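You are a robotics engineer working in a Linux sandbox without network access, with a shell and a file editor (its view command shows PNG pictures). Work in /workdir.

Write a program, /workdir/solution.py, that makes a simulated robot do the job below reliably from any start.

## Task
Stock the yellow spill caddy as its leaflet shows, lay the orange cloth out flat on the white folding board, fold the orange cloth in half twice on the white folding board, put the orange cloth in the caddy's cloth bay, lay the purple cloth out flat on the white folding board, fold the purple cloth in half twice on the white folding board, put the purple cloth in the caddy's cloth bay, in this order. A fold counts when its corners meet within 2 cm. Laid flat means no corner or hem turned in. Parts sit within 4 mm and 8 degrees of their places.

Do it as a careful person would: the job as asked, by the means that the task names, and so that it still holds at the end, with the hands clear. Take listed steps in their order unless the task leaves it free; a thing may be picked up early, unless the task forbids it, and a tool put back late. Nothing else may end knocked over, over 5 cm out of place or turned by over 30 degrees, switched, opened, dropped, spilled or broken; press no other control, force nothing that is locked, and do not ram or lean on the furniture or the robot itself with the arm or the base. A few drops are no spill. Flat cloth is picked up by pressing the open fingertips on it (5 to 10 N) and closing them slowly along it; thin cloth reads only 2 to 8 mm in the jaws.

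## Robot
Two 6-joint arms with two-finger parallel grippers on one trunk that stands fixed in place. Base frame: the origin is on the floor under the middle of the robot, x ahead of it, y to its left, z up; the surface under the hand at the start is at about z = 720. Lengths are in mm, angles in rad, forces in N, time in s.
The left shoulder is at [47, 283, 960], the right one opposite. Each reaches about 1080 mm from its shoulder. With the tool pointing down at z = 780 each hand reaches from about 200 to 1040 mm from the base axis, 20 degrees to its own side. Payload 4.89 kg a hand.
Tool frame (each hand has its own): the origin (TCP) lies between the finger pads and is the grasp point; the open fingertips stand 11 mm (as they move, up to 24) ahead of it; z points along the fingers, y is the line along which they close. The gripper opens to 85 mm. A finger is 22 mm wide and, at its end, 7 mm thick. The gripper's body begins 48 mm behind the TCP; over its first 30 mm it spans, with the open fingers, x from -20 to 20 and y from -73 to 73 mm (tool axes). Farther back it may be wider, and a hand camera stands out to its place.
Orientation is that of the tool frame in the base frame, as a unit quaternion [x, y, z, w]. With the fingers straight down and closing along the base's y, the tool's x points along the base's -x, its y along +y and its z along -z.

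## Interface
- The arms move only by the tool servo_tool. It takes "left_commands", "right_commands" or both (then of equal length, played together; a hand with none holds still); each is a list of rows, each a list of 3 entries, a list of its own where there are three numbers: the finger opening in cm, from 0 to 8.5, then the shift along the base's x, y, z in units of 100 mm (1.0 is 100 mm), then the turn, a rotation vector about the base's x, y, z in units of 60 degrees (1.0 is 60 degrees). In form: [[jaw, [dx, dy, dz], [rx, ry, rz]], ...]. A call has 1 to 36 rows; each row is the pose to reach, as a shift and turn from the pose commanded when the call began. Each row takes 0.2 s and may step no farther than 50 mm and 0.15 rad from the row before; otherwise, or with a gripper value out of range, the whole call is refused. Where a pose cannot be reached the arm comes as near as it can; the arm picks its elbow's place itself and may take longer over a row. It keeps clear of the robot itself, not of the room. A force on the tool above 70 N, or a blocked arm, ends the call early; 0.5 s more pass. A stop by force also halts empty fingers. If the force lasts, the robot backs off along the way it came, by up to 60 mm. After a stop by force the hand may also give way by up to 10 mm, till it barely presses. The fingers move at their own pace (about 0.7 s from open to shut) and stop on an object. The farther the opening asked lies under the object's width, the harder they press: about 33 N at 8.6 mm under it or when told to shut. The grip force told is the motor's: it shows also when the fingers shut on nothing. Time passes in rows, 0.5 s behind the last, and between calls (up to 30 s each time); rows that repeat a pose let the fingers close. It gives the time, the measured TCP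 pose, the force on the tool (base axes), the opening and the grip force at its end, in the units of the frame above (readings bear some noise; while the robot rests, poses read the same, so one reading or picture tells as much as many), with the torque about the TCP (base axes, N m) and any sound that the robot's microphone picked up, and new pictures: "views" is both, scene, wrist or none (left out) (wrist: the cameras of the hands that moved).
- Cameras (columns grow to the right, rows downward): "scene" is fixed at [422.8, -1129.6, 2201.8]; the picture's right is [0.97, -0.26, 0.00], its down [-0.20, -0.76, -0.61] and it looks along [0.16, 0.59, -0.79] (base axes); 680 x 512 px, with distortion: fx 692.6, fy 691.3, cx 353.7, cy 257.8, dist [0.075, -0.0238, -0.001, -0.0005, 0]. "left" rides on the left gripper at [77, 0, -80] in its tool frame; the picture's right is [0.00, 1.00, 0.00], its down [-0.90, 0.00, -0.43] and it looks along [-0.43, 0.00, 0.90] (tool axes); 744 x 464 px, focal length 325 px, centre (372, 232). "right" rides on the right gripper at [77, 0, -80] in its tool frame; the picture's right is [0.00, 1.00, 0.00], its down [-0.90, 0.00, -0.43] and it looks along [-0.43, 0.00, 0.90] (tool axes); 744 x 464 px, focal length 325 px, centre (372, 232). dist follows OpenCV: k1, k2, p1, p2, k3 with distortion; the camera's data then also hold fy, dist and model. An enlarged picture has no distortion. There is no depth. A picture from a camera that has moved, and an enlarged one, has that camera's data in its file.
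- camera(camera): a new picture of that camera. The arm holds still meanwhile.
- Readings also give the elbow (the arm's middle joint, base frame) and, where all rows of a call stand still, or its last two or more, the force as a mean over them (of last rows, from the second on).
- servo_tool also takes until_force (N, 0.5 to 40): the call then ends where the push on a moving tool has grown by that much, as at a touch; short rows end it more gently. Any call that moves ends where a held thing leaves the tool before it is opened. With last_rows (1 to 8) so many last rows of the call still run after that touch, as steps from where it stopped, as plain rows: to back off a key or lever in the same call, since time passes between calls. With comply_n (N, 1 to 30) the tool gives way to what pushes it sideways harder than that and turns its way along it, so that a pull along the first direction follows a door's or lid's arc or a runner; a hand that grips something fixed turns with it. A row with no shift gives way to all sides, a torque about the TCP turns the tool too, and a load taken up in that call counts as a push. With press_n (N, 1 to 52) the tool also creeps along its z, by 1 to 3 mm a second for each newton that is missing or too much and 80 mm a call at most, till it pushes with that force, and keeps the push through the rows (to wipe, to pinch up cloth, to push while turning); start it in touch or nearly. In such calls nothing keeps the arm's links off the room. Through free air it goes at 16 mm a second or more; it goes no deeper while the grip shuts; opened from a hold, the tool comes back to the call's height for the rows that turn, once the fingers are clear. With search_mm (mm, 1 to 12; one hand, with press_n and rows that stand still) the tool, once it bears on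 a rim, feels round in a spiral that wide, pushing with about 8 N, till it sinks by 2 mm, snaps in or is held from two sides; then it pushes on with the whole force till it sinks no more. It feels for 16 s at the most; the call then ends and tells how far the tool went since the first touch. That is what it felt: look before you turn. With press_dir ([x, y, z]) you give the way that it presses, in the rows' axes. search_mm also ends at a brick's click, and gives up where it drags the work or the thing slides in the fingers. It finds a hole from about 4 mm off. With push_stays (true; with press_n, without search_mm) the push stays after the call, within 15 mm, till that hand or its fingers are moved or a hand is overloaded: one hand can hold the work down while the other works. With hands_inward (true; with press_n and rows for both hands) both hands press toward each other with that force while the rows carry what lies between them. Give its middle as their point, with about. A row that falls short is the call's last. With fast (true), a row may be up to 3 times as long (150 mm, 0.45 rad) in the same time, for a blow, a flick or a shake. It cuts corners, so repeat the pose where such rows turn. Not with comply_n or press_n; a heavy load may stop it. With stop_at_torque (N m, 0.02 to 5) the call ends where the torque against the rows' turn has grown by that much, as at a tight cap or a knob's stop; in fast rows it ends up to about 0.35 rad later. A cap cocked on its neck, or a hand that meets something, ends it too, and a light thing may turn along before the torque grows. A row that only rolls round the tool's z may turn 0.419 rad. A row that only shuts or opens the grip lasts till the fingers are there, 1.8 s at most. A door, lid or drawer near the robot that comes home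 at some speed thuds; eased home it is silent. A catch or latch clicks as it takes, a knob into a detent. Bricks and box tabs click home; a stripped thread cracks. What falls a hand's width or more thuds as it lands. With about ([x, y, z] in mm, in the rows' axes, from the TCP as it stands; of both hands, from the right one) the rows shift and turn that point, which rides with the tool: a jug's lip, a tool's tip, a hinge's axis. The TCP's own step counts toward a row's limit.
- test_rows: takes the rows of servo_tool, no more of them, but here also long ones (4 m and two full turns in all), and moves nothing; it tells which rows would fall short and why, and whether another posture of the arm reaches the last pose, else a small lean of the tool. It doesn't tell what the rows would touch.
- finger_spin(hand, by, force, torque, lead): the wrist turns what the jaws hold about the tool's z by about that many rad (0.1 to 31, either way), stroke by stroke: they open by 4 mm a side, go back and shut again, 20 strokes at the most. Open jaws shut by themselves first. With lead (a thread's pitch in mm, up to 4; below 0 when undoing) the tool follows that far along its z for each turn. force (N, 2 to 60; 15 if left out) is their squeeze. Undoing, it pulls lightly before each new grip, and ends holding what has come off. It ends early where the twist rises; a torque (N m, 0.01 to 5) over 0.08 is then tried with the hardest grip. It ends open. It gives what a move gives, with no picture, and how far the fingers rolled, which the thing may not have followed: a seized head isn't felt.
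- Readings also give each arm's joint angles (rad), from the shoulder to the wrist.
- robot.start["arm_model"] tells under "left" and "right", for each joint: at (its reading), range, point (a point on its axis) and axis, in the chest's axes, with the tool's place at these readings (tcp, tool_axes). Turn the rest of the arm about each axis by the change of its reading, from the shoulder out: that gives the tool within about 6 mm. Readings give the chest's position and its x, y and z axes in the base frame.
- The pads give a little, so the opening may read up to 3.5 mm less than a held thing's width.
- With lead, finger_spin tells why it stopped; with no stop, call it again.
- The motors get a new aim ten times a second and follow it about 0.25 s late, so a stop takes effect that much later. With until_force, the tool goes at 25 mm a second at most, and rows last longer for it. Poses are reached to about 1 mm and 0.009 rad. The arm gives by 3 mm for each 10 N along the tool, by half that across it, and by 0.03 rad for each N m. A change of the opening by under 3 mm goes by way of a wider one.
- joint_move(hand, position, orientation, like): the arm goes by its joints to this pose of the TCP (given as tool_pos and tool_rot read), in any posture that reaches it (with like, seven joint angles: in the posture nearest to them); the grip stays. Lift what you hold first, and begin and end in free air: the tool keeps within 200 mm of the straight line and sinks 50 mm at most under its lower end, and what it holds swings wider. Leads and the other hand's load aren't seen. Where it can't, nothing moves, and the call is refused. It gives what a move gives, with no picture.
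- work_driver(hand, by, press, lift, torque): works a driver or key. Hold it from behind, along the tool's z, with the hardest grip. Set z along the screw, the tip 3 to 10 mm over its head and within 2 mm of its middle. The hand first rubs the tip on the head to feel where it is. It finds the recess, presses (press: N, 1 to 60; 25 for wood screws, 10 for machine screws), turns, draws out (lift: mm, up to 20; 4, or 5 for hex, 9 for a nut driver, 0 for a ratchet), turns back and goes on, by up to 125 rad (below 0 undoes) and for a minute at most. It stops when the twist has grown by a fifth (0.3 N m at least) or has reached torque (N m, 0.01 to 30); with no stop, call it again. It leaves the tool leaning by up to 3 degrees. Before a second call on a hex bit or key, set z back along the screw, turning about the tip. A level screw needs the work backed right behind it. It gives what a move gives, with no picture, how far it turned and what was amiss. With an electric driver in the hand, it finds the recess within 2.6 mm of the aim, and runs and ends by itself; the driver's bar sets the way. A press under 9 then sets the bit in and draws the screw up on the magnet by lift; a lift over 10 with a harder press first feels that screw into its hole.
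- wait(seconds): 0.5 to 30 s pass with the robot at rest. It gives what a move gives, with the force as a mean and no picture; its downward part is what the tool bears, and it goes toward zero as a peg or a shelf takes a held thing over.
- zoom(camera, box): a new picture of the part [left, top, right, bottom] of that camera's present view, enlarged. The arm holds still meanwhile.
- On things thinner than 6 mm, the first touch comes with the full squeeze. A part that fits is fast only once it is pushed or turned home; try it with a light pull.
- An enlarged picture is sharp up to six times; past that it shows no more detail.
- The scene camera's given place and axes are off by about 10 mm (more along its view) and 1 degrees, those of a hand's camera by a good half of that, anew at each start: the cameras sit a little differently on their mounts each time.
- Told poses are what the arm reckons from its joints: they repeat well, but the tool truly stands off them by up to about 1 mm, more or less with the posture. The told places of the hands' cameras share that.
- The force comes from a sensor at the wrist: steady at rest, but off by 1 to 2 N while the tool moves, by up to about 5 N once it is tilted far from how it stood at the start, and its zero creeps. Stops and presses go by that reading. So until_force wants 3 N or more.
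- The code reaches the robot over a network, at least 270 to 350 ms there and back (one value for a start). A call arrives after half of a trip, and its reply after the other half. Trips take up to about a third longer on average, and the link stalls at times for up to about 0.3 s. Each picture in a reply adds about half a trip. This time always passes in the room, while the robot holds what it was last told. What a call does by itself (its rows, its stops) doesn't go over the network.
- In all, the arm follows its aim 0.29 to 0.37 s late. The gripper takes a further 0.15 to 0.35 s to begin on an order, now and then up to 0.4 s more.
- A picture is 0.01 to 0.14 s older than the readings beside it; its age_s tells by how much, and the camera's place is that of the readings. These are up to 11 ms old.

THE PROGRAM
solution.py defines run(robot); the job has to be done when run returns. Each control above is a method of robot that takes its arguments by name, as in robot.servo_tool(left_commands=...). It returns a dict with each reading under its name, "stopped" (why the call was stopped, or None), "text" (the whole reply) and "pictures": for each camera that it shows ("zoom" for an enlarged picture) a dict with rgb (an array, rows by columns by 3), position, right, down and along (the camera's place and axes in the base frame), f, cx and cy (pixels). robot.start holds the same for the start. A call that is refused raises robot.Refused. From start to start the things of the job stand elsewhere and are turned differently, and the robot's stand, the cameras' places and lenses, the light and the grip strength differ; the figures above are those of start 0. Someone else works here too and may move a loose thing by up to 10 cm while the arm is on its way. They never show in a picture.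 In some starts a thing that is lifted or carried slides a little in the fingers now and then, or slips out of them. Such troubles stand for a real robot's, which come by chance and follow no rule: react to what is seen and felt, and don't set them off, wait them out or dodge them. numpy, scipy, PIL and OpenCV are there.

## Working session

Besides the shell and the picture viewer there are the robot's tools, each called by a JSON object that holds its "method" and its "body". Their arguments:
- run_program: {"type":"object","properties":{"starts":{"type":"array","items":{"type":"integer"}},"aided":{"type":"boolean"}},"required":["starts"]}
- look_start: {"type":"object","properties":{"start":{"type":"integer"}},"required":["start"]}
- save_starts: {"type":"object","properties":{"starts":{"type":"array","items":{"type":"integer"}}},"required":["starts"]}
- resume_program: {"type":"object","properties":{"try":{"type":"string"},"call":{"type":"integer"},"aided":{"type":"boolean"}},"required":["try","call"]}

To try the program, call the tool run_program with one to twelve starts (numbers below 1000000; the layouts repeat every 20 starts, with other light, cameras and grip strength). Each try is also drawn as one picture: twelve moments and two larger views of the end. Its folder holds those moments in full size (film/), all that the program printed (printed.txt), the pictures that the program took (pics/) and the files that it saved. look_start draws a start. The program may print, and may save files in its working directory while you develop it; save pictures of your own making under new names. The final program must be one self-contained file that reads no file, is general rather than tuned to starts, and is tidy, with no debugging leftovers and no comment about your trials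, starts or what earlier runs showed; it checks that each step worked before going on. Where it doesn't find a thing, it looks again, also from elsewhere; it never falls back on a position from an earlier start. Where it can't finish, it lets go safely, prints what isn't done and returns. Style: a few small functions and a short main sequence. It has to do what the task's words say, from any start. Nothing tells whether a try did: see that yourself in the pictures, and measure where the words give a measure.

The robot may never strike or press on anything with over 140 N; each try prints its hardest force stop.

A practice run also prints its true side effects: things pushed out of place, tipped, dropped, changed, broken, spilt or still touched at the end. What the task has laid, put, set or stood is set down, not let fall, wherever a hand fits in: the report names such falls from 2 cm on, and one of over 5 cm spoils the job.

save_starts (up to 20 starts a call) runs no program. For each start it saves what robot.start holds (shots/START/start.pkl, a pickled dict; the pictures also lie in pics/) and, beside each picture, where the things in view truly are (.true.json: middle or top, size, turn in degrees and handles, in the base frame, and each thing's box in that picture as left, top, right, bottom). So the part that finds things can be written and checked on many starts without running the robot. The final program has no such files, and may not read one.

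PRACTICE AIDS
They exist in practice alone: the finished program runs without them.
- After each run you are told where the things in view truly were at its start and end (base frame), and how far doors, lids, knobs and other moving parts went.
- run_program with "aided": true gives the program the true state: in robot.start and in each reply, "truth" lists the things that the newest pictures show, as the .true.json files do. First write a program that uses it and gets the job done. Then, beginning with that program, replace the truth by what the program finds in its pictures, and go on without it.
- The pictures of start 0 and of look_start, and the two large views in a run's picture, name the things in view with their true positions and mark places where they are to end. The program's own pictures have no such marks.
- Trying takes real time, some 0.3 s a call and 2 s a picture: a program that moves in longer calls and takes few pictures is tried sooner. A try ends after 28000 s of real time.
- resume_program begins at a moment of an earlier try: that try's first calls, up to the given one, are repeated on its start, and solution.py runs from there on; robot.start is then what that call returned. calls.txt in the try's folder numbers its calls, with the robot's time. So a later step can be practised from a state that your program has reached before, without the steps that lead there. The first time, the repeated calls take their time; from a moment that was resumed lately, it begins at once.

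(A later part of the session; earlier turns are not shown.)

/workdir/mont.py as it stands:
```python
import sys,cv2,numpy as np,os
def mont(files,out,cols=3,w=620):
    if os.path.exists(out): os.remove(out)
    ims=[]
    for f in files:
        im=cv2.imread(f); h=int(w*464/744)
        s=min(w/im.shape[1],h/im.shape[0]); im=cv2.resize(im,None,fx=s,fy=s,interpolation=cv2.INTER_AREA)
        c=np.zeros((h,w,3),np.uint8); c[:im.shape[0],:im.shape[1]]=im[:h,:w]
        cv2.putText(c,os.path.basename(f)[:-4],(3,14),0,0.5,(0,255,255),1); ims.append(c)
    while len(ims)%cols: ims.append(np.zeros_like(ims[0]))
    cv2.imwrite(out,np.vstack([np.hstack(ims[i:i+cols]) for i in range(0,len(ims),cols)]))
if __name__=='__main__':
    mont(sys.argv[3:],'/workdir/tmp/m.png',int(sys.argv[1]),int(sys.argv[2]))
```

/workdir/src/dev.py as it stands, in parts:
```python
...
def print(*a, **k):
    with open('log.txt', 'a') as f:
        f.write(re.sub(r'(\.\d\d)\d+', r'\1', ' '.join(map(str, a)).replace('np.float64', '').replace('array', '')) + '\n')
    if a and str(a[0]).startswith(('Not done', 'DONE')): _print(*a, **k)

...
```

{"method": "run_program", "body": {"starts": [117,118,119,120,121,122,123,124,125,126,127,128]}}

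```text
start 117: the program ran to its end; ended at 1082 s after 481 calls; force stops 0; side effects: none; picture: runs/087_start117/film.png
truly, at the start (base frame, mm): spill caddy middle [845.0, -399.0, 735.0], turned -94.0 degrees; granule shaker middle [961.0, -219.0, 772.0], turned -86.0 degrees; degreaser bottle middle [763.0, -206.0, 767.0], turned -96.0 degrees; glove tube middle [624.0, -186.0, 762.0], turned -99.0 degrees; waste bag tube middle [887.0, -226.0, 762.0], turned -79.0 degrees; test strip tube middle [833.0, -216.0, 755.0], turned -88.0 degrees; bag tie tube middle [711.0, -185.0, 757.0], turned -98.0 degrees; orange cloth middle [704.0, 321.0, 736.0], its own corners [[745.0, 402.0, 721.0], [621.0, 398.0, 721.0], [648.0, 230.0, 724.0], [787.0, 245.0, 747.0]], 34% lying open; white folding board top [785.0, 30.0, 723.0], turned -90.0 degrees; caddy's cloth bay top [847.0, -368.0, 724.0], turned -94.0 degrees; purple cloth middle [919.0, 318.0, 733.0], its own corners [[958.0, 425.0, 732.0], [866.0, 414.0, 721.0], [864.0, 229.0, 721.0], [1009.0, 255.0, 721.0]], 34% lying open
truly, at the end (base frame, mm): spill caddy middle [845.0, -399.0, 735.0], turned -94.0 degrees; granule shaker middle [969.0, -497.0, 776.0], turned -95.0 degrees; degreaser bottle middle [903.0, -492.0, 771.0], turned -95.0 degrees; glove tube middle [842.0, -487.0, 766.0], turned -94.0 degrees; waste bag tube middle [788.0, -482.0, 766.0], turned -95.0 degrees; test strip tube middle [740.0, -479.0, 759.0], turned -93.0 degrees; bag tie tube middle [697.0, -476.0, 761.0], turned -94.0 degrees; orange cloth middle [766.0, -361.0, 729.0], its own corners [[698.0, -298.0, 727.0], [696.0, -297.0, 729.0], [695.0, -295.0, 733.0], [705.0, -296.0, 736.0]], 28%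 lying open; white folding board top [785.0, 30.0, 723.0], turned -90.0 degrees; caddy's cloth bay top [847.0, -368.0, 724.0], turned -94.0 degrees; purple cloth middle [924.0, -375.0, 730.0], its own corners [[867.0, -313.0, 737.0], [872.0, -306.0, 725.0], [852.0, -313.0, 731.0], [855.0, -307.0, 730.0]], 28% lying open
Done: stock the caddy
Done: lay out, fold and stow the orange cloth
Done: lay out, fold and stow the purple cloth

start 118: the program ran to its end; ended at 1279 s after 537 calls; force stops 0; side effects: none; picture: runs/087_start118/film.png
truly, at the start (base frame, mm): spill caddy middle [836.0, -396.0, 735.0], turned -97.0 degrees; granule shaker middle [978.0, -192.0, 772.0], turned -72.0 degrees; degreaser bottle middle [742.0, -216.0, 767.0], turned -91.0 degrees; glove tube middle [622.0, -253.0, 762.0], turned -94.0 degrees; waste bag tube middle [877.0, -207.0, 762.0], turned -96.0 degrees; test strip tube middle [825.0, -202.0, 755.0], turned -75.0 degrees; bag tie tube middle [694.0, -185.0, 757.0], turned -99.0 degrees; orange cloth middle [704.0, 321.0, 736.0], its own corners [[745.0, 402.0, 721.0], [621.0, 398.0, 721.0], [648.0, 230.0, 724.0], [787.0, 245.0, 747.0]], 34% lying open; white folding board top [785.0, 30.0, 723.0], turned -90.0 degrees; caddy's cloth bay top [840.0, -366.0, 724.0], turned -97.0 degrees; purple cloth middle [919.0, 318.0, 733.0], its own corners [[958.0, 425.0, 732.0], [866.0, 414.0, 721.0], [864.0, 229.0, 721.0], [1009.0, 255.0, 721.0]], 34% lying open
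truly, at the end (base frame, mm): spill caddy middle [836.0, -396.0, 735.0], turned -97.0 degrees; granule shaker middle [955.0, -500.0, 776.0], turned -98.0 degrees; degreaser bottle middle [888.0, -491.0, 771.0], turned -98.0 degrees; glove tube middle [829.0, -484.0, 766.0], turned -98.0 degrees; waste bag tube middle [776.0, -477.0, 766.0], turned -98.0 degrees; test strip tube middle [727.0, -470.0, 759.0], turned -97.0 degrees; bag tie tube middle [685.0, -465.0, 761.0], turned -98.0 degrees; orange cloth middle [763.0, -358.0, 729.0], its own corners [[710.0, -282.0, 741.0], [714.0, -287.0, 725.0], [704.0, -282.0, 726.0], [702.0, -284.0, 729.0]], 28% lying open; white folding board top [785.0, 30.0, 723.0], turned -90.0 degrees; caddy's cloth bay top [840.0, -366.0, 724.0], turned -97.0 degrees; purple cloth middle [914.0, -377.0, 729.0], its own corners [[843.0, -313.0, 736.0], [845.0, -308.0, 736.0], [852.0, -312.0, 735.0], [847.0, -319.0, 726.0]], 28% lying open
Done: stock the caddy
Done: lay out, fold and stow the orange cloth
Setback: the edge of the purple cloth was missed or crumpled.
Done: lay out, fold and stow the purple cloth

start 119: the program ran to its end; ended at 1149 s after 492 calls; force stops 0; side effects: none; picture: runs/087_start119/film.png
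truly, at the start (base frame, mm): spill caddy middle [814.0, -406.0, 735.0], turned -83.0 degrees; granule shaker middle [931.0, -212.0, 772.0], turned -105.0 degrees; degreaser bottle middle [760.0, -212.0, 767.0], turned -96.0 degrees; glove tube middle [653.0, -202.0, 762.0], turned -102.0 degrees; waste bag tube middle [859.0, -231.0, 762.0], turned -111.0 degrees; test strip tube middle [840.0, -179.0, 755.0], turned -88.0 degrees; bag tie tube middle [701.0, -185.0, 757.0], turned -93.0 degrees; orange cloth middle [704.0, 321.0, 736.0], its own corners [[745.0, 402.0, 721.0], [621.0, 398.0, 721.0], [648.0, 230.0, 724.0], [787.0, 245.0, 747.0]], 34% lying open; white folding board top [785.0, 30.0, 723.0], turned -90.0 degrees; caddy's cloth bay top [810.0, -375.0, 724.0], turned -83.0 degrees; purple cloth middle [919.0, 318.0, 733.0], its own corners [[958.0, 425.0, 732.0], [866.0, 414.0, 721.0], [864.0, 229.0, 721.0], [1009.0, 255.0, 721.0]], 34% lying open
truly, at the end (base frame, mm): spill caddy middle [814.0, -406.0, 735.0], turned -83.0 degrees; granule shaker middle [953.0, -478.0, 776.0], turned -84.0 degrees; degreaser bottle middle [887.0, -485.0, 771.0], turned -83.0 degrees; glove tube middle [827.0, -491.0, 766.0], turned -85.0 degrees; waste bag tube middle [774.0, -499.0, 766.0], turned -83.0 degrees; test strip tube middle [726.0, -504.0, 759.0], turned -86.0 degrees; bag tie tube middle [683.0, -508.0, 761.0], turned -86.0 degrees; orange cloth middle [729.0, -383.0, 730.0], its own corners [[653.0, -328.0, 735.0], [652.0, -332.0, 725.0], [649.0, -333.0, 726.0], [652.0, -332.0, 732.0]], 28% lying open; white folding board top [785.0, 30.0, 723.0], turned -90.0 degrees; caddy's cloth bay top [810.0, -375.0, 724.0], turned -83.0 degrees;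 purple cloth middle [882.0, -365.0, 729.0], its own corners [[818.0, -298.0, 726.0], [816.0, -299.0, 728.0], [810.0, -301.0, 728.0], [817.0, -300.0, 731.0]], 26% lying open
Done: stock the caddy
Setback: the cloth is not in the fingers.
Done: lay out, fold and stow the orange cloth
Done: lay out, fold and stow the purple cloth

start 120: the program ran to its end; ended at 1164 s after 518 calls; force stops 0; side effects: none; picture: runs/087_start120/film.png
truly, at the start (base frame, mm): spill caddy middle [798.0, -406.0, 735.0], turned -102.0 degrees; granule shaker middle [936.0, -196.0, 772.0], turned -97.0 degrees; degreaser bottle middle [741.0, -199.0, 767.0], turned -84.0 degrees; glove tube middle [620.0, -204.0, 762.0], turned -105.0 degrees; waste bag tube middle [879.0, -211.0, 762.0], turned -90.0 degrees; test strip tube middle [834.0, -180.0, 755.0], turned -93.0 degrees; bag tie tube middle [692.0, -209.0, 757.0], turned -108.0 degrees; orange cloth middle [704.0, 321.0, 736.0], its own corners [[745.0, 402.0, 721.0], [621.0, 398.0, 721.0], [648.0, 230.0, 724.0], [787.0, 245.0, 747.0]], 34% lying open; white folding board top [785.0, 30.0, 723.0], turned -90.0 degrees; caddy's cloth bay top [805.0, -376.0, 724.0], turned -102.0 degrees; purple cloth middle [919.0, 318.0, 733.0], its own corners [[958.0, 425.0, 732.0], [866.0, 414.0, 721.0], [864.0, 229.0, 721.0], [1009.0, 255.0, 721.0]], 34% lying open
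truly, at the end (base frame, mm): spill caddy middle [798.0, -406.0, 735.0], turned -102.0 degrees; granule shaker middle [907.0, -520.0, 776.0], turned -104.0 degrees; degreaser bottle middle [841.0, -506.0, 771.0], turned -104.0 degrees; glove tube middle [783.0, -492.0, 766.0], turned -104.0 degrees; waste bag tube middle [732.0, -482.0, 766.0], turned -105.0 degrees; test strip tube middle [684.0, -471.0, 759.0], turned -104.0 degrees; bag tie tube middle [642.0, -462.0, 761.0], turned -103.0 degrees; orange cloth middle [727.0, -364.0, 729.0], its own corners [[667.0, -290.0, 725.0], [664.0, -296.0, 727.0], [667.0, -286.0, 729.0], [680.0, -287.0, 733.0]], 28% lying open; white folding board top [785.0, 30.0, 723.0], turned -90.0 degrees; caddy's cloth bay top [805.0, -376.0, 724.0], turned -102.0 degrees; purple cloth middle [879.0, -391.0, 730.0], its own corners [[827.0, -313.0, 733.0], [828.0, -319.0, 725.0], [821.0, -316.0, 729.0], [823.0, -313.0, 731.0]], 28% lying open
Done: stock the caddy
Done: lay out, fold and stow the orange cloth
Setback: the cloth is not in the fingers.
Done: lay out, fold and stow the purple cloth

start 121: the program ran to its end; ended at 1588 s after 687 calls; force stops 0; side effects: none; picture: runs/087_start121/film.png
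truly, at the start (base frame, mm): spill caddy middle [842.0, -416.0, 735.0], turned -93.0 degrees; granule shaker middle [929.0, -235.0, 772.0], turned -104.0 degrees; degreaser bottle middle [765.0, -204.0, 767.0], turned -98.0 degrees; glove tube middle [621.0, -204.0, 762.0], turned -89.0 degrees; waste bag tube middle [819.0, -241.0, 762.0], turned -72.0 degrees; test strip tube middle [871.0, -215.0, 755.0], turned -110.0 degrees; bag tie tube middle [671.0, -207.0, 757.0], turned -89.0 degrees; orange cloth middle [704.0, 321.0, 736.0], its own corners [[745.0, 402.0, 721.0], [621.0, 398.0, 721.0], [648.0, 230.0, 724.0], [787.0, 245.0, 747.0]], 34% lying open; white folding board top [785.0, 30.0, 723.0], turned -90.0 degrees; caddy's cloth bay top [844.0, -385.0, 724.0], turned -93.0 degrees; purple cloth middle [919.0, 318.0, 733.0], its own corners [[958.0, 425.0, 732.0], [866.0, 414.0, 721.0], [864.0, 229.0, 721.0], [1009.0, 255.0, 721.0]], 34% lying open
truly, at the end (base frame, mm): spill caddy middle [842.0, -416.0, 735.0], turned -93.0 degrees; granule shaker middle [968.0, -509.0, 776.0], turned -93.0 degrees; degreaser bottle middle [902.0, -506.0, 771.0], turned -93.0 degrees; glove tube middle [842.0, -503.0, 766.0], turned -93.0 degrees; waste bag tube middle [788.0, -501.0, 766.0], turned -93.0 degrees; test strip tube middle [740.0, -499.0, 759.0], turned -92.0 degrees; bag tie tube middle [698.0, -497.0, 761.0], turned -94.0 degrees; orange cloth middle [763.0, -379.0, 730.0], its own corners [[699.0, -310.0, 736.0], [692.0, -319.0, 733.0], [694.0, -318.0, 731.0], [695.0, -319.0, 726.0]], 26% lying open; white folding board top [785.0, 30.0, 723.0], turned -90.0 degrees; caddy's cloth bay top [844.0, -385.0, 724.0], turned -93.0 degrees; purple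 cloth middle [916.0, -389.0, 730.0], its own corners [[847.0, -333.0, 730.0], [855.0, -324.0, 725.0], [842.0, -325.0, 728.0], [845.0, -324.0, 729.0]], 28% lying open
Setback: a move was stopped (stopped in row 9 (right hand): the held thing left the tool; the commanded pose is now the measured one).
Done: stock the caddy
Done: lay out, fold and stow the orange cloth
Setback: the edge of the purple cloth was missed or crumpled.
Setback: the edge of the purple cloth was missed or crumpled.
Done: lay out, fold and stow the purple cloth

start 122: the program ran to its end; ended at 1121 s after 498 calls; force stops 0; side effects: none; picture: runs/087_start122/film.png
truly, at the start (base frame, mm): spill caddy middle [829.0, -390.0, 735.0], turned -83.0 degrees; granule shaker middle [948.0, -196.0, 772.0], turned -84.0 degrees; degreaser bottle middle [755.0, -203.0, 767.0], turned -77.0 degrees; glove tube middle [627.0, -210.0, 762.0], turned -108.0 degrees; waste bag tube middle [891.0, -209.0, 762.0], turned -98.0 degrees; test strip tube middle [846.0, -195.0, 755.0], turned -91.0 degrees; bag tie tube middle [691.0, -184.0, 757.0], turned -79.0 degrees; orange cloth middle [704.0, 321.0, 736.0], its own corners [[745.0, 402.0, 721.0], [621.0, 398.0, 721.0], [648.0, 230.0, 724.0], [787.0, 245.0, 747.0]], 34% lying open; white folding board top [785.0, 30.0, 723.0], turned -90.0 degrees; caddy's cloth bay top [825.0, -359.0, 724.0], turned -83.0 degrees; purple cloth middle [919.0, 318.0, 733.0], its own corners [[958.0, 425.0, 732.0], [866.0, 414.0, 721.0], [864.0, 229.0, 721.0], [1009.0, 255.0, 721.0]], 34% lying open
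truly, at the end (base frame, mm): spill caddy middle [829.0, -390.0, 735.0], turned -83.0 degrees; granule shaker middle [969.0, -461.0, 776.0], turned -85.0 degrees; degreaser bottle middle [904.0, -470.0, 771.0], turned -85.0 degrees; glove tube middle [843.0, -478.0, 766.0], turned -82.0 degrees; waste bag tube middle [789.0, -484.0, 766.0], turned -84.0 degrees; test strip tube middle [743.0, -489.0, 759.0], turned -83.0 degrees; bag tie tube middle [700.0, -495.0, 761.0], turned -86.0 degrees; orange cloth middle [745.0, -371.0, 729.0], its own corners [[674.0, -308.0, 725.0], [670.0, -309.0, 727.0], [668.0, -309.0, 732.0], [684.0, -313.0, 734.0]], 28% lying open; white folding board top [785.0, 30.0, 723.0], turned -90.0 degrees; caddy's cloth bay top [825.0, -359.0, 724.0], turned -83.0 degrees; purple cloth middle [895.0, -354.0, 729.0], its own corners [[824.0, -297.0, 732.0], [823.0, -303.0, 725.0], [819.0, -300.0, 731.0], [818.0, -291.0, 729.0]], 28% lying open
Done: stock the caddy
Done: lay out, fold and stow the orange cloth
Setback: the edge of the purple cloth was missed or crumpled.
Done: lay out, fold and stow the purple cloth

start 123: the program ran to its end; ended at 1088 s after 488 calls; force stops 0; side effects: none; picture: runs/087_start123/film.png
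truly, at the start (base frame, mm): spill caddy middle [847.0, -418.0, 735.0], turned -78.0 degrees; granule shaker middle [937.0, -202.0, 772.0], turned -77.0 degrees; degreaser bottle middle [743.0, -217.0, 767.0], turned -93.0 degrees; glove tube middle [614.0, -215.0, 762.0], turned -91.0 degrees; waste bag tube middle [873.0, -223.0, 762.0], turned -99.0 degrees; test strip tube middle [790.0, -214.0, 755.0], turned -90.0 degrees; bag tie tube middle [661.0, -197.0, 757.0], turned -96.0 degrees; orange cloth middle [704.0, 321.0, 736.0], its own corners [[745.0, 402.0, 721.0], [621.0, 398.0, 721.0], [648.0, 230.0, 724.0], [787.0, 245.0, 747.0]], 34% lying open; white folding board top [785.0, 30.0, 723.0], turned -90.0 degrees; caddy's cloth bay top [840.0, -387.0, 724.0], turned -78.0 degrees; purple cloth middle [919.0, 318.0, 733.0], its own corners [[958.0, 425.0, 732.0], [866.0, 414.0, 721.0], [864.0, 229.0, 721.0], [1009.0, 255.0, 721.0]], 34% lying open
truly, at the end (base frame, mm): spill caddy middle [847.0, -418.0, 735.0], turned -78.0 degrees; granule shaker middle [994.0, -476.0, 776.0], turned -80.0 degrees; degreaser bottle middle [928.0, -490.0, 771.0], turned -79.0 degrees; glove tube middle [870.0, -503.0, 766.0], turned -79.0 degrees; waste bag tube middle [815.0, -514.0, 766.0], turned -77.0 degrees; test strip tube middle [769.0, -524.0, 759.0], turned -78.0 degrees; bag tie tube middle [727.0, -534.0, 761.0], turned -77.0 degrees; orange cloth middle [763.0, -405.0, 729.0], its own corners [[686.0, -349.0, 732.0], [683.0, -361.0, 725.0], [680.0, -358.0, 726.0], [678.0, -362.0, 730.0]], 27% lying open; white folding board top [785.0, 30.0, 723.0], turned -90.0 degrees; caddy's cloth bay top [840.0, -387.0, 724.0], turned -78.0 degrees; purple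 cloth middle [912.0, -375.0, 729.0], its own corners [[825.0, -340.0, 726.0], [822.0, -326.0, 726.0], [826.0, -327.0, 727.0], [842.0, -338.0, 737.0]], 28% lying open
Done: stock the caddy
Done: lay out, fold and stow the orange cloth
Done: lay out, fold and stow the purple cloth

start 124: the program ran to its end; ended at 1079 s after 461 calls; force stops 0; side effects: none; picture: runs/087_start124/film.png
truly, at the start (base frame, mm): spill caddy middle [891.0, -396.0, 735.0], turned -88.0 degrees; granule shaker middle [985.0, -197.0, 772.0], turned -106.0 degrees; degreaser bottle middle [763.0, -212.0, 767.0], turned -121.0 degrees; glove tube middle [670.0, -272.0, 762.0], turned -103.0 degrees; waste bag tube middle [910.0, -229.0, 762.0], turned -82.0 degrees; test strip tube middle [853.0, -223.0, 755.0], turned -81.0 degrees; bag tie tube middle [653.0, -219.0, 757.0], turned -106.0 degrees; orange cloth middle [704.0, 321.0, 736.0], its own corners [[745.0, 402.0, 721.0], [621.0, 398.0, 721.0], [648.0, 230.0, 724.0], [787.0, 245.0, 747.0]], 34% lying open; white folding board top [785.0, 30.0, 723.0], turned -90.0 degrees; caddy's cloth bay top [890.0, -365.0, 724.0], turned -88.0 degrees; purple cloth middle [919.0, 318.0, 733.0], its own corners [[958.0, 425.0, 732.0], [866.0, 414.0, 721.0], [864.0, 229.0, 721.0], [1009.0, 255.0, 721.0]], 34% lying open
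truly, at the end (base frame, mm): spill caddy middle [891.0, -396.0, 735.0], turned -88.0 degrees; granule shaker middle [1026.0, -479.0, 776.0], turned -86.0 degrees; degreaser bottle middle [957.0, -482.0, 771.0], turned -88.0 degrees; glove tube middle [898.0, -484.0, 766.0], turned -88.0 degrees; waste bag tube middle [845.0, -486.0, 766.0], turned -88.0 degrees; test strip tube middle [797.0, -487.0, 759.0], turned -88.0 degrees; bag tie tube middle [753.0, -488.0, 761.0], turned -87.0 degrees; orange cloth middle [812.0, -367.0, 729.0], its own corners [[729.0, -312.0, 725.0], [728.0, -323.0, 728.0], [738.0, -309.0, 730.0], [746.0, -308.0, 732.0]], 27% lying open; white folding board top [785.0, 30.0, 723.0], turned -90.0 degrees; caddy's cloth bay top [890.0, -365.0, 724.0], turned -88.0 degrees; purple cloth middle [959.0, -361.0, 729.0], its own corners [[882.0, -292.0, 735.0], [899.0, -289.0, 732.0], [898.0, -298.0, 725.0], [895.0, -292.0, 728.0]], 27% lying open
Setback: a move was stopped (stopped in row 8 (right hand): the held thing left the tool; the commanded pose is now the measured one).
Done: stock the caddy
Done: lay out, fold and stow the orange cloth
Done: lay out, fold and stow the purple cloth

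start 125: the program ran to its end; ended at 1021 s after 435 calls; force stops 0; side effects: none; picture: runs/087_start125/film.png
truly, at the start (base frame, mm): spill caddy middle [812.0, -410.0, 735.0], turned -91.0 degrees; granule shaker middle [924.0, -221.0, 772.0], turned -94.0 degrees; degreaser bottle middle [754.0, -234.0, 767.0], turned -101.0 degrees; glove tube middle [640.0, -244.0, 762.0], turned -89.0 degrees; waste bag tube middle [833.0, -256.0, 762.0], turned -100.0 degrees; test strip tube middle [811.0, -185.0, 755.0], turned -77.0 degrees; bag tie tube middle [703.0, -243.0, 757.0], turned -96.0 degrees; orange cloth middle [704.0, 321.0, 736.0], its own corners [[745.0, 402.0, 721.0], [621.0, 398.0, 721.0], [648.0, 230.0, 724.0], [787.0, 245.0, 747.0]], 34% lying open; white folding board top [785.0, 30.0, 723.0], turned -90.0 degrees; caddy's cloth bay top [813.0, -379.0, 724.0], turned -91.0 degrees; purple cloth middle [919.0, 318.0, 733.0], its own corners [[958.0, 425.0, 732.0], [866.0, 414.0, 721.0], [864.0, 229.0, 721.0], [1009.0, 255.0, 721.0]], 34% lying open
truly, at the end (base frame, mm): spill caddy middle [812.0, -410.0, 735.0], turned -91.0 degrees; granule shaker middle [943.0, -500.0, 776.0], turned -92.0 degrees; degreaser bottle middle [875.0, -499.0, 771.0], turned -91.0 degrees; glove tube middle [815.0, -499.0, 766.0], turned -92.0 degrees; waste bag tube middle [761.0, -498.0, 766.0], turned -90.0 degrees; test strip tube middle [712.0, -497.0, 759.0], turned -91.0 degrees; bag tie tube middle [670.0, -496.0, 761.0], turned -91.0 degrees; orange cloth middle [731.0, -380.0, 729.0], its own corners [[663.0, -312.0, 725.0], [657.0, -317.0, 727.0], [661.0, -314.0, 730.0], [670.0, -320.0, 734.0]], 27% lying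 open; white folding board top [785.0, 30.0, 723.0], turned -90.0 degrees; caddy's cloth bay top [813.0, -379.0, 724.0], turned -91.0 degrees; purple cloth middle [882.0, -377.0, 729.0], its own corners [[812.0, -304.0, 733.0], [826.0, -306.0, 733.0], [831.0, -305.0, 727.0], [826.0, -302.0, 729.0]], 28% lying open
Done: stock the caddy
Done: lay out, fold and stow the orange cloth
Done: lay out, fold and stow the purple cloth

start 126: the program ran to its end; ended at 983 s after 436 calls; force stops 0; side effects: none; picture: runs/087_start126/film.png
truly, at the start (base frame, mm): spill caddy middle [855.0, -402.0, 735.0], turned -98.0 degrees; granule shaker middle [958.0, -213.0, 772.0], turned -74.0 degrees; degreaser bottle middle [762.0, -207.0, 767.0], turned -107.0 degrees; glove tube middle [650.0, -187.0, 762.0], turned -90.0 degrees; waste bag tube middle [876.0, -213.0, 762.0], turned -100.0 degrees; test strip tube middle [829.0, -184.0, 755.0], turned -91.0 degrees; bag tie tube middle [695.0, -186.0, 757.0], turned -88.0 degrees; orange cloth middle [704.0, 321.0, 736.0], its own corners [[745.0, 402.0, 721.0], [621.0, 398.0, 721.0], [648.0, 230.0, 724.0], [787.0, 245.0, 747.0]], 34% lying open; white folding board top [785.0, 30.0, 723.0], turned -90.0 degrees; caddy's cloth bay top [859.0, -371.0, 724.0], turned -98.0 degrees; purple cloth middle [919.0, 318.0, 733.0], its own corners [[958.0, 425.0, 732.0], [866.0, 414.0, 721.0], [864.0, 229.0, 721.0], [1009.0, 255.0, 721.0]], 34% lying open; lab towel middle [150.0, -918.0, 903.0], its own corners [[-17.0, -804.0, 901.0], [-15.0, -809.0, 903.0], [-9.0, -808.0, 904.0], [-4.0, -808.0, 906.0]], 27% lying open
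truly, at the end (base frame, mm): spill caddy middle [855.0, -402.0, 735.0], turned -98.0 degrees; granule shaker middle [973.0, -508.0, 776.0], turned -100.0 degrees; degreaser bottle middle [906.0, -498.0, 771.0], turned -98.0 degrees; glove tube middle [846.0, -489.0, 766.0], turned -100.0 degrees; waste bag tube middle [792.0, -482.0, 766.0], turned -98.0 degrees; test strip tube middle [747.0, -475.0, 759.0], turned -99.0 degrees; bag tie tube middle [703.0, -469.0, 761.0], turned -100.0 degrees; orange cloth middle [783.0, -361.0, 729.0], its own corners [[723.0, -285.0, 725.0], [720.0, -290.0, 727.0], [721.0, -285.0, 729.0], [731.0, -290.0, 733.0]], 27% lying open; white folding board top [785.0, 30.0, 723.0], turned -90.0 degrees; caddy's cloth bay top [859.0, -371.0, 724.0], turned -98.0 degrees; purple cloth middle [937.0, -386.0, 730.0], its own corners [[874.0, -311.0, 725.0], [871.0, -308.0, 730.0], [880.0, -312.0, 732.0], [884.0, -324.0, 732.0]], 28% lying open
Done: stock the caddy
Done: lay out, fold and stow the orange cloth
Done: lay out, fold and stow the purple cloth

start 127: the program ran to its end; ended at 2309 s after 969 calls; force stops 0; side effects: none; picture: runs/087_start127/film.png
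truly, at the start (base frame, mm): spill caddy middle [845.0, -418.0, 735.0], turned -113.0 degrees; granule shaker middle [984.0, -198.0, 772.0], turned -77.0 degrees; degreaser bottle middle [756.0, -195.0, 767.0], turned -85.0 degrees; glove tube middle [652.0, -196.0, 762.0], turned -92.0 degrees; waste bag tube middle [876.0, -207.0, 762.0], turned -92.0 degrees; test strip tube middle [829.0, -188.0, 755.0], turned -73.0 degrees; bag tie tube middle [704.0, -217.0, 757.0], turned -93.0 degrees; orange cloth middle [704.0, 321.0, 736.0], its own corners [[745.0, 402.0, 721.0], [621.0, 398.0, 721.0], [648.0, 230.0, 724.0], [787.0, 245.0, 747.0]], 34% lying open; white folding board top [785.0, 30.0, 723.0], turned -90.0 degrees; caddy's cloth bay top [857.0, -390.0, 724.0], turned -113.0 degrees; purple cloth middle [919.0, 318.0, 733.0], its own corners [[958.0, 425.0, 732.0], [866.0, 414.0, 721.0], [864.0, 229.0, 721.0], [1009.0, 255.0, 721.0]], 34% lying open
truly, at the end (base frame, mm): spill caddy middle [845.0, -418.0, 735.0], turned -113.0 degrees; granule shaker middle [932.0, -550.0, 776.0], turned -115.0 degrees; degreaser bottle middle [870.0, -525.0, 771.0], turned -113.0 degrees; glove tube middle [815.0, -500.0, 766.0], turned -114.0 degrees; waste bag tube middle [764.0, -480.0, 766.0], turned -111.0 degrees; test strip tube middle [721.0, -461.0, 759.0], turned -113.0 degrees; bag tie tube middle [681.0, -444.0, 761.0], turned -113.0 degrees; orange cloth middle [782.0, -358.0, 730.0], its own corners [[747.0, -273.0, 744.0], [746.0, -274.0, 725.0], [741.0, -272.0, 728.0], [741.0, -274.0, 732.0]], 27% lying open; white folding board top [785.0, 30.0, 723.0], turned -90.0 degrees; caddy's cloth bay top [857.0, -390.0, 724.0], turned -113.0 degrees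; purple cloth middle [807.0, 42.0, 725.0], its own corners [[689.0, 187.0, 724.0], [936.0, 160.0, 733.0], [923.0, -100.0, 731.0], [670.0, -63.0, 739.0]], 92% lying open
Done: stock the caddy
Setback: a move was stopped (stopped in row 2 (right hand): the held thing left the tool; the commanded pose is now the measured one).
Done: lay out, fold and stow the orange cloth
Stopped, because the purple cloth is not folded in the bay. Not done: lay out, fold and stow the purple cloth

start 128: the program ran to its end; ended at 1106 s after 493 calls; force stops 0; side effects: none; picture: runs/087_start128/film.png
truly, at the start (base frame, mm): spill caddy middle [853.0, -386.0, 735.0], turned -93.0 degrees; granule shaker middle [954.0, -205.0, 772.0], turned -81.0 degrees; degreaser bottle middle [766.0, -205.0, 767.0], turned -100.0 degrees; glove tube middle [623.0, -229.0, 762.0], turned -89.0 degrees; waste bag tube middle [878.0, -184.0, 762.0], turned -85.0 degrees; test strip tube middle [815.0, -217.0, 755.0], turned -87.0 degrees; bag tie tube middle [675.0, -219.0, 757.0], turned -90.0 degrees; orange cloth middle [704.0, 321.0, 736.0], its own corners [[745.0, 402.0, 721.0], [621.0, 398.0, 721.0], [648.0, 230.0, 724.0], [787.0, 245.0, 747.0]], 34% lying open; white folding board top [785.0, 30.0, 723.0], turned -90.0 degrees; caddy's cloth bay top [854.0, -355.0, 724.0], turned -93.0 degrees; purple cloth middle [919.0, 318.0, 733.0], its own corners [[958.0, 425.0, 732.0], [866.0, 414.0, 721.0], [864.0, 229.0, 721.0], [1009.0, 255.0, 721.0]], 34% lying open
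truly, at the end (base frame, mm): spill caddy middle [853.0, -386.0, 735.0], turned -93.0 degrees; granule shaker middle [978.0, -481.0, 776.0], turned -95.0 degrees; degreaser bottle middle [911.0, -477.0, 771.0], turned -94.0 degrees; glove tube middle [851.0, -473.0, 766.0], turned -94.0 degrees; waste bag tube middle [797.0, -469.0, 766.0], turned -94.0 degrees; test strip tube middle [749.0, -467.0, 759.0], turned -93.0 degrees; bag tie tube middle [706.0, -465.0, 761.0], turned -95.0 degrees; orange cloth middle [778.0, -348.0, 729.0], its own corners [[710.0, -281.0, 725.0], [703.0, -290.0, 728.0], [704.0, -281.0, 731.0], [718.0, -284.0, 734.0]], 28% lying open; white folding board top [785.0, 30.0, 723.0], turned -90.0 degrees; caddy's cloth bay top [854.0, -355.0, 724.0], turned -93.0 degrees; purple cloth middle [926.0, -360.0, 729.0], its own corners [[858.0, -293.0, 730.0], [855.0, -291.0, 733.0], [861.0, -287.0, 732.0], [868.0, -306.0, 736.0]], 29% lying open
Done: stock the caddy
Done: lay out, fold and stow the orange cloth
Done: lay out, fold and stow the purple cloth
```

```bash
cd /workdir && cat > tmp/e087.py <<'EOF'
import numpy as np
D={117:([[698,-298,727],[696,-297,729],[695,-295,733],[705,-296,736]],[[867,-313,737],[872,-306,725],[852,-313,731],[855,-307,730]]),
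118:([[710,-282,741],[714,-287,725],[704,-282,726],[702,-284,729]],[[843,-313,736],[845,-308,736],[852,-312,735],[847,-319,726]]),
119:([[653,-328,735],[652,-332,725],[649,-333,726],[652,-332,732]],[[818,-298,726],[816,-299,728],[810,-301,728],[817,-300,731]]),
120:([[667,-290,725],[664,-296,727],[667,-286,729],[680,-287,733]],[[827,-313,733],[828,-319,725],[821,-316,729],[823,-313,731]]),
121:([[699,-310,736],[692,-319,733],[694,-318,731],[695,-319,726]],[[847,-333,730],[855,-324,725],[842,-325,728],[845,-324,729]]),
122:([[674,-308,725],[670,-309,727],[668,-309,732],[684,-313,734]],[[824,-297,732],[823,-303,725],[819,-300,731],[818,-291,729]]),
123:([[686,-349,732],[683,-361,725],[680,-358,726],[678,-362,730]],[[825,-340,726],[822,-326,726],[826,-327,727],[842,-338,737]]),
124:([[729,-312,725],[728,-323,728],[738,-309,730],[746,-308,732]],[[882,-292,735],[899,-289,732],[898,-298,725],[895,-292,728]]),
125:([[663,-312,725],[657,-317,727],[661,-314,730],[670,-320,734]],[[812,-304,733],[826,-306,733],[831,-305,727],[826,-302,729]]),
126:([[723,-285,725],[720,-290,727],[721,-285,729],[731,-290,733]],[[874,-311,725],[871,-308,730],[880,-312,732],[884,-324,732]]),
127:([[747,-273,744],[746,-274,725],[741,-272,728],[741,-274,732]],),
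128:([[710,-281,725],[703,-290,728],[704,-281,731],[718,-284,734]],[[858,-293,730],[855,-291,733],[861,-287,732],[868,-306,736]])}
for s,cs in D.items():
    out=[]
    for c in cs:
        c=np.array(c,float); d=np.linalg.norm(c[:,None]-c[None],axis=2); dxy=np.linalg.norm((c[:,None]-c[None])[...,:2],axis=2)
        out.append('3D %.1f xy %.1f pairs %s'%(d.max(),dxy.max(),d[np.triu_indices(4,1)].round().astype(int)))
    print(s,' | '.join(out))
EOF
python3 tmp/e087.py; cat runs/087_start127/printed.txt; L=""; for s in 117 118 119 120 121 122 123 124 125 126 127 128; do L="$L $(ls runs/087_start$s/pics/*zoom*.png | tail -1)"; done; python3 mont.py 6 330 $L; cmp solution.py old/final_087.py && echo same
```

```text
117 3D 11.6 xy 10.0 pairs [ 3  7 12  5 11 10] | 3D 22.0 xy 21.2 pairs [15 16 15 22 18  7]
118 3D 17.2 xy 12.4 pairs [17 16 15 11 13  4] | 3D 15.0 xy 11.2 pairs [ 5  9 12  8 15 12]
119 3D 11.0 xy 6.4 pairs [11 11  5  3  7  7] | 3D 8.8 xy 8.5 pairs [3 9 5 6 3 8]
120 3D 19.3 xy 18.4 pairs [ 7  6 16 11 19 14] | 3D 10.0 xy 7.8 pairs [10  8  4  9 10  4]
121 3D 14.0 xy 11.4 pairs [12 11 14  3  8  5] | 3D 13.4 xy 13.0 pairs [13 10  9 13 11  3]
122 3D 16.6 xy 16.5 pairs [ 5  9 14  5 16 17] | 3D 13.6 xy 13.0 pairs [ 9  6  9  8 14  9]
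123 3D 15.4 xy 15.3 pairs [14 12 15  4  7  6] | 3D 25.8 xy 23.3 pairs [14 13 20  4 26 22]
124 3D 23.8 xy 23.4 pairs [11 11 19 17 24  8] | 3D 19.8 xy 17.3 pairs [18 20 15 11  6  7]
125 3D 15.1 xy 13.3 pairs [ 8  6 14  6 15 12] | 3D 19.9 xy 19.0 pairs [14 20 15  8  6  6]
126 3D 12.5 xy 11.2 pairs [ 6  4 12  5 13 12] | 3D 20.7 xy 20.6 pairs [ 7  9 18 10 21 13]
127 3D 19.1 xy 6.1 pairs [19 17 13  6  9  4]
128 3D 17.2 xy 16.2 pairs [12  8 12 10 17 15] | 3D 20.6 xy 20.2 pairs [ 5  7 17  7 20 21]
Done: stock the caddy
Setback: a move was stopped (stopped in row 2 (right hand): the held thing left the tool; the commanded pose is now the measured one).
Done: lay out, fold and stow the orange cloth
Stopped, because the purple cloth is not folded in the bay. Not done: lay out, fold and stow the purple cloth
same
```

View /workdir/tmp/m.png

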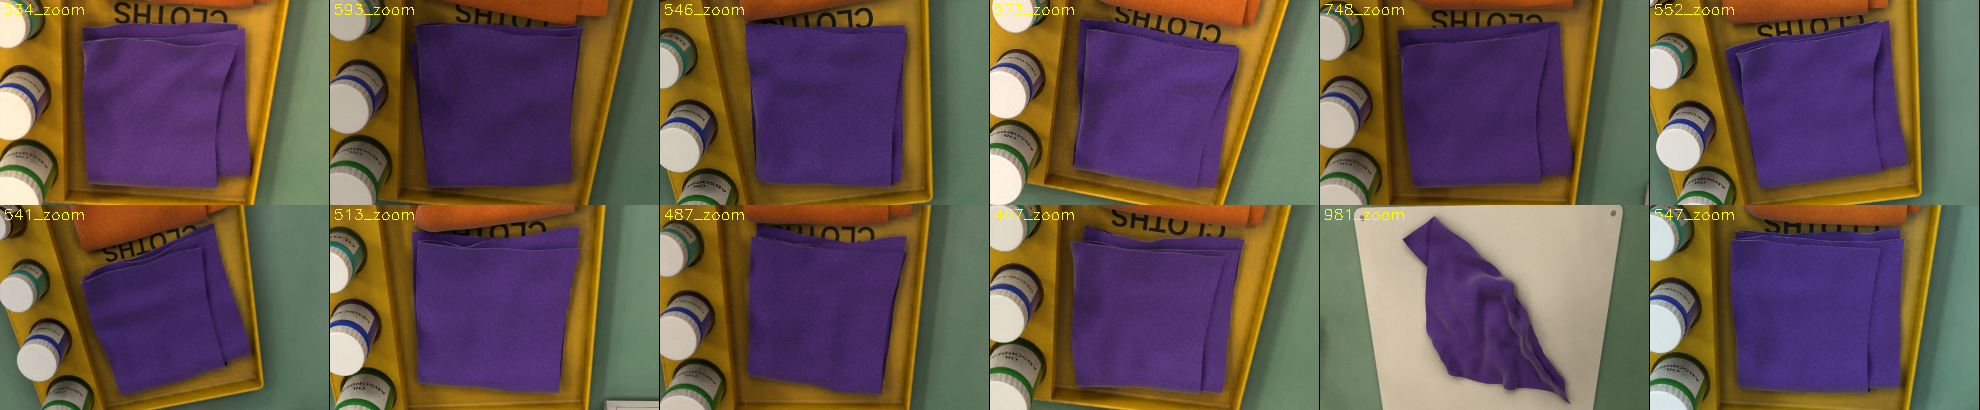

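View /workdir/runs/087_start127/film.png

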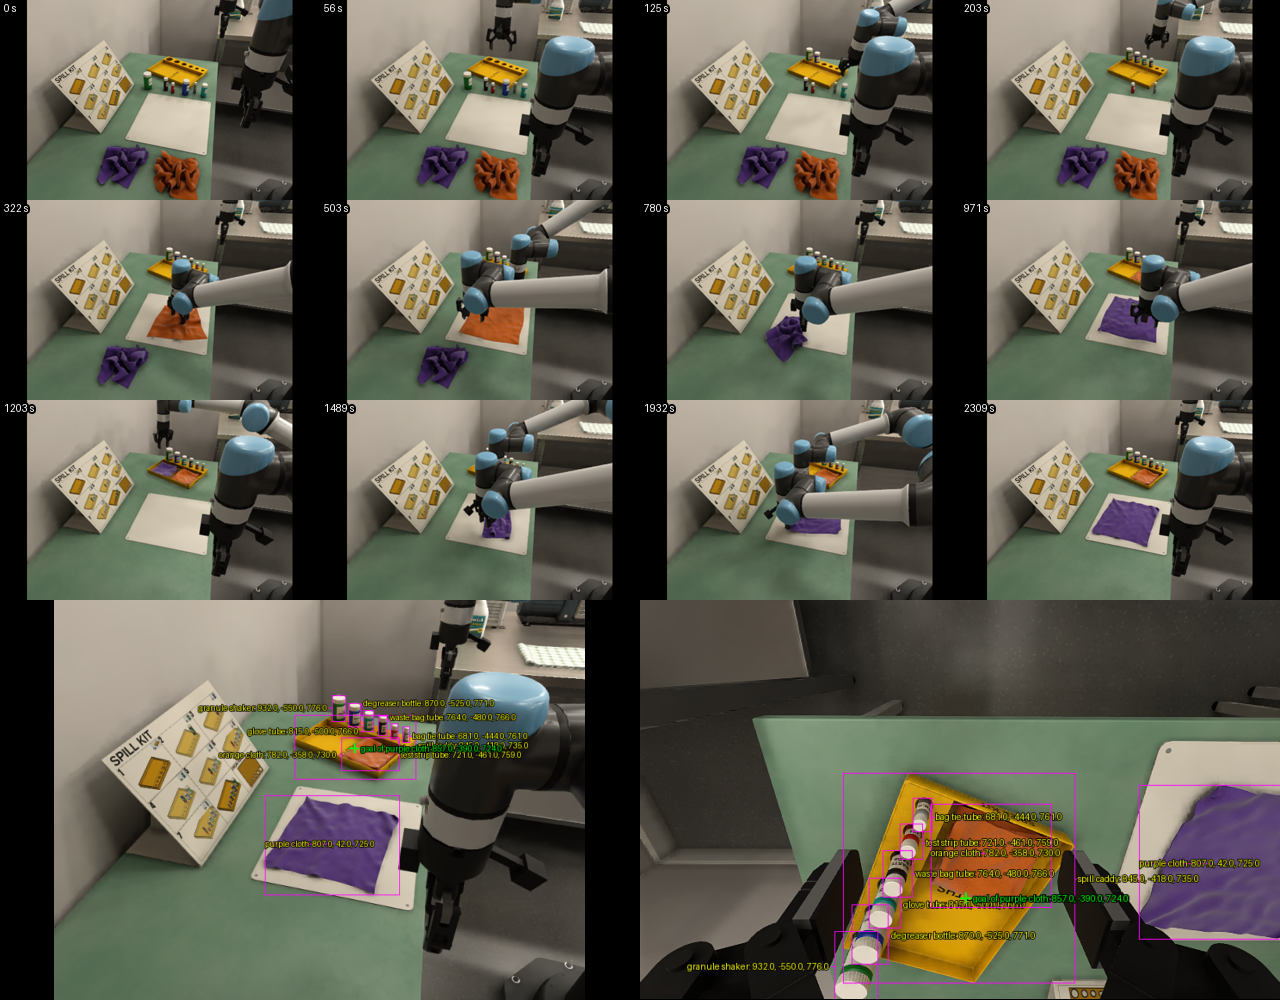

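```bash
cd /workdir && ls tmp/e08* && ls runs/083_start93 && awk '$0 ~ /zoom/ {print}' runs/087_start127/calls.txt | awk '{print substr($0,1,110)}' | sed -n '1,200p' | grep -nE " 1[12][0-9][0-9]" | head -20; grep -n "def stow\|def in_bay\|def lies_\|def do_cloth\|def cloth_job\|^def run" solution.py; tail -120 solution.py
```

```text
tmp/e083.py
tmp/e085.py
tmp/e087.py
calls.txt
film
film.png
pics
printed.txt
solution.py
29:488 1112.2 s zoom
30:499 1148.5 s zoom
31:515 1193.8 s zoom
32:531 1239.5 s zoom
33:553 1295.4 s zoom
1087:def lies_flat(outline):
1392:def lies_stowed(outline, caddy):
1450:def stow_cloth(arms, cloth, board, caddy):
1493:def run(robot):


# ---------------------------------------------------------------- stowing

def lies_stowed(outline, caddy):
    """Whether the cloth shows as a neat square within the bay."""
    offset = outline - caddy.place(0, BAY_ROW)
    inside = (np.abs(np.c_[offset @ toward(caddy.yaw), offset @ toward(caddy.yaw - 90)]) < BAY_HALF + 14).all()
    return (inside and rectangle(outline, SQUARE) is not None and bulge(outline, four_corners(outline)) < 15
            and area(outline) < 1.09 * SQUARE.length * SQUARE.width)


def bite_square(arms, cloth, corners, board):
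    """Bites the folded cloth, deeper each time till the jaws hold all four layers; gives the y at which it is held."""
    for overhang, least in ((21, 3.35), (25, 3.35), (29, 0.8)):
        corners = bring_to_edge(arms, cloth, corners, SQUARE, board, overhang)
        places = bite_places(corners, SQUARE)
        if bite(arms, places, SQUARE, least):
            return places['right']
    raise Failed(f'the edge of the {cloth.name} was missed or crumpled')


def put_in_bay(arms, y, caddy, middle):
    """Lifts the bitten cloth, trails it over the far wall into the bay, and lays its middle this far along the bay."""
    def carry(*way, jaw=0, **options):
        arms.go({'right': [bite_pose(caddy.place(along, BAY_ROW - ASIDE), z, pitch, 'right', None, 0, caddy.yaw)[:2] + (jaw,)
                           for along, z, pitch in way]}, **options)

    arms.go({'right': [bite_pose([TABLE_EDGE + x, y], z, pitch, 'right', None)
                       for x, z, pitch in ((4, 750, 35), (45, 820, 55), (85, 878, 65))]}, step=25)
    carry((60, 878, 42), (215, 878, 42), step=30, hold=3)
    check_hold(arms, ['right'])
    carry((208, 848, 42), (135, 836, 61), step=15, hold=2)
    last = middle - 46
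    carry((70, 780, 80), (last + 37, 778, 80), step=15, hold=2)
    carry((last, BAY_Z + 14, 76), step=15, hold=1)
    arms.go({'right': (None, None, 22)}, hold=3)
    carry((last - 7, BAY_Z + 28, 76), (last - 9, BAY_Z + 35, 76), (last - 30, BAY_Z + 37, 76), jaw=22, step=7)
    rise(arms, ['right'])


def retrieve(arms, outline, caddy, board):
    """Pinches up a cloth that has fallen in or against the caddy, where the hand has room, and trails it over the board."""
    scene, options = Scene(caddy, {tube: caddy.place(tube.hole, HOLE_ROW) for tube in TUBES}), []
    for point, share, yaw in product(outline[::40], (0.3, 0.6, 0.9), (0, -45, 45)):
        xy = point + share * (middle_of(outline) - point)
        rot, floor = upright_enough('right', xy, yaw), float(ground(xy, scene, 0))
        between_fingers = xy + np.arange(-40, 41, 2)[:, None] * toward(yaw + 90)
        if rot is not None and np.ptp(ground(between_fingers, scene, 4)) == 0:
            cramped = max(0, -clearance(*tip_pose(xy, floor + 2, rot, 70), scene)) + floor - TABLE_Z
            options.append((cramped - min(30, cv2.pointPolygonTest(np.float32(outline), tuple(xy), True)) / 3, xy, rot, floor, yaw))
    if not options:
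        raise Failed('the cloth is out of reach')
    _, xy, rot, floor, yaw = min(options, key=lambda option: option[0])
    make_way(arms, 'right')
    arms.go({'right': tip_pose(xy, SAFE_Z, rot, 50)})
    pinch(arms, {'right': (xy, rot, (0, 0))}, 50, floor + 7, 8)
    if arms.width('right') > 12:
        raise Failed('the fingers caught more than cloth')
    trail(Hold(arms, ['right'], yaw), board)


def stow_cloth(arms, cloth, board, caddy):
    """Looks at the cloth again and again, each time making the next move that it is ready for."""
    near, history, stage, stretches, troubles = [800, 320], [], None, 0, 0
    for _ in range(40):
        try:
            view, outline = find_cloth(arms, cloth, near)
            near = board
            if (ground(outline, Scene(caddy, {}), 10) > TABLE_Z).any():
                caddy = locate_caddy(arms)
                if stage is SQUARE and lies_stowed(outline, caddy):
                    return
                stage = None
                retrieve(arms, outline, caddy, board)
            elif stage in (STRIP, SQUARE) and (corners := rectangle(outline, SQUARE)) is not None:
                corners, stage, caddy = np.roll(corners, 2 * (stage is STRIP), axis=0), SQUARE, locate_caddy(arms)
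                put_in_bay(arms, bite_square(arms, cloth, corners, board), caddy, cloth.along)
                near = caddy.place(cloth.along, BAY_ROW)
            elif stage in (FLAT, STRIP) and (corners := rectangle(outline, STRIP)) is not None:
                stage = STRIP
                fold(arms, cloth, bring_to_edge(arms, cloth, corners, STRIP, board), STRIP)
            elif lies_flat(outline) and (corners := rectangle(outline, FLAT)) is not None:
                if not on_board(outline, board):
                    slide_to(arms, corners, FLAT, board - [FLAT.length / 2, 0])
                elif abs(skew_of(corners)) > 4 + stretches:
                    stretches += 1.5
                    square_up(arms, corners)
                else:
                    stage = FLAT
                    fold(arms, cloth, bring_to_edge(arms, cloth, corners, FLAT, board), FLAT)
            else:
                stage = None
                open_out(arms, cloth, view, outline, board, history)
        except Failed as trouble:
            print(f'Setback: {trouble}.')
            let_go(arms, board)
            troubles += 1
            if troubles > 10:
                raise
    raise Failed(f'the {cloth.name} is not folded in the bay')


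# ---------------------------------------------------------------- the job

def run(robot):
    arms = Arms(robot)
    to_do = ['stock the caddy'] + [f'lay out, fold and stow the {cloth.name}' for cloth in CLOTHS]
    try:
        park(arms, *HANDS)
        board = np.mean([calibrate(arms, hand) for hand in HANDS], axis=0)
        caddy = stock_caddy(arms)
        print('Done:', to_do.pop(0))
        for cloth in CLOTHS:
            stow_cloth(arms, cloth, board, caddy)
            print('Done:', to_do.pop(0))
    except Failed as trouble:
        print(f'Stopped, because {trouble}. Not done:', '; '.join(to_do))
    with suppress(Failed):
        park(arms, *HANDS)
```

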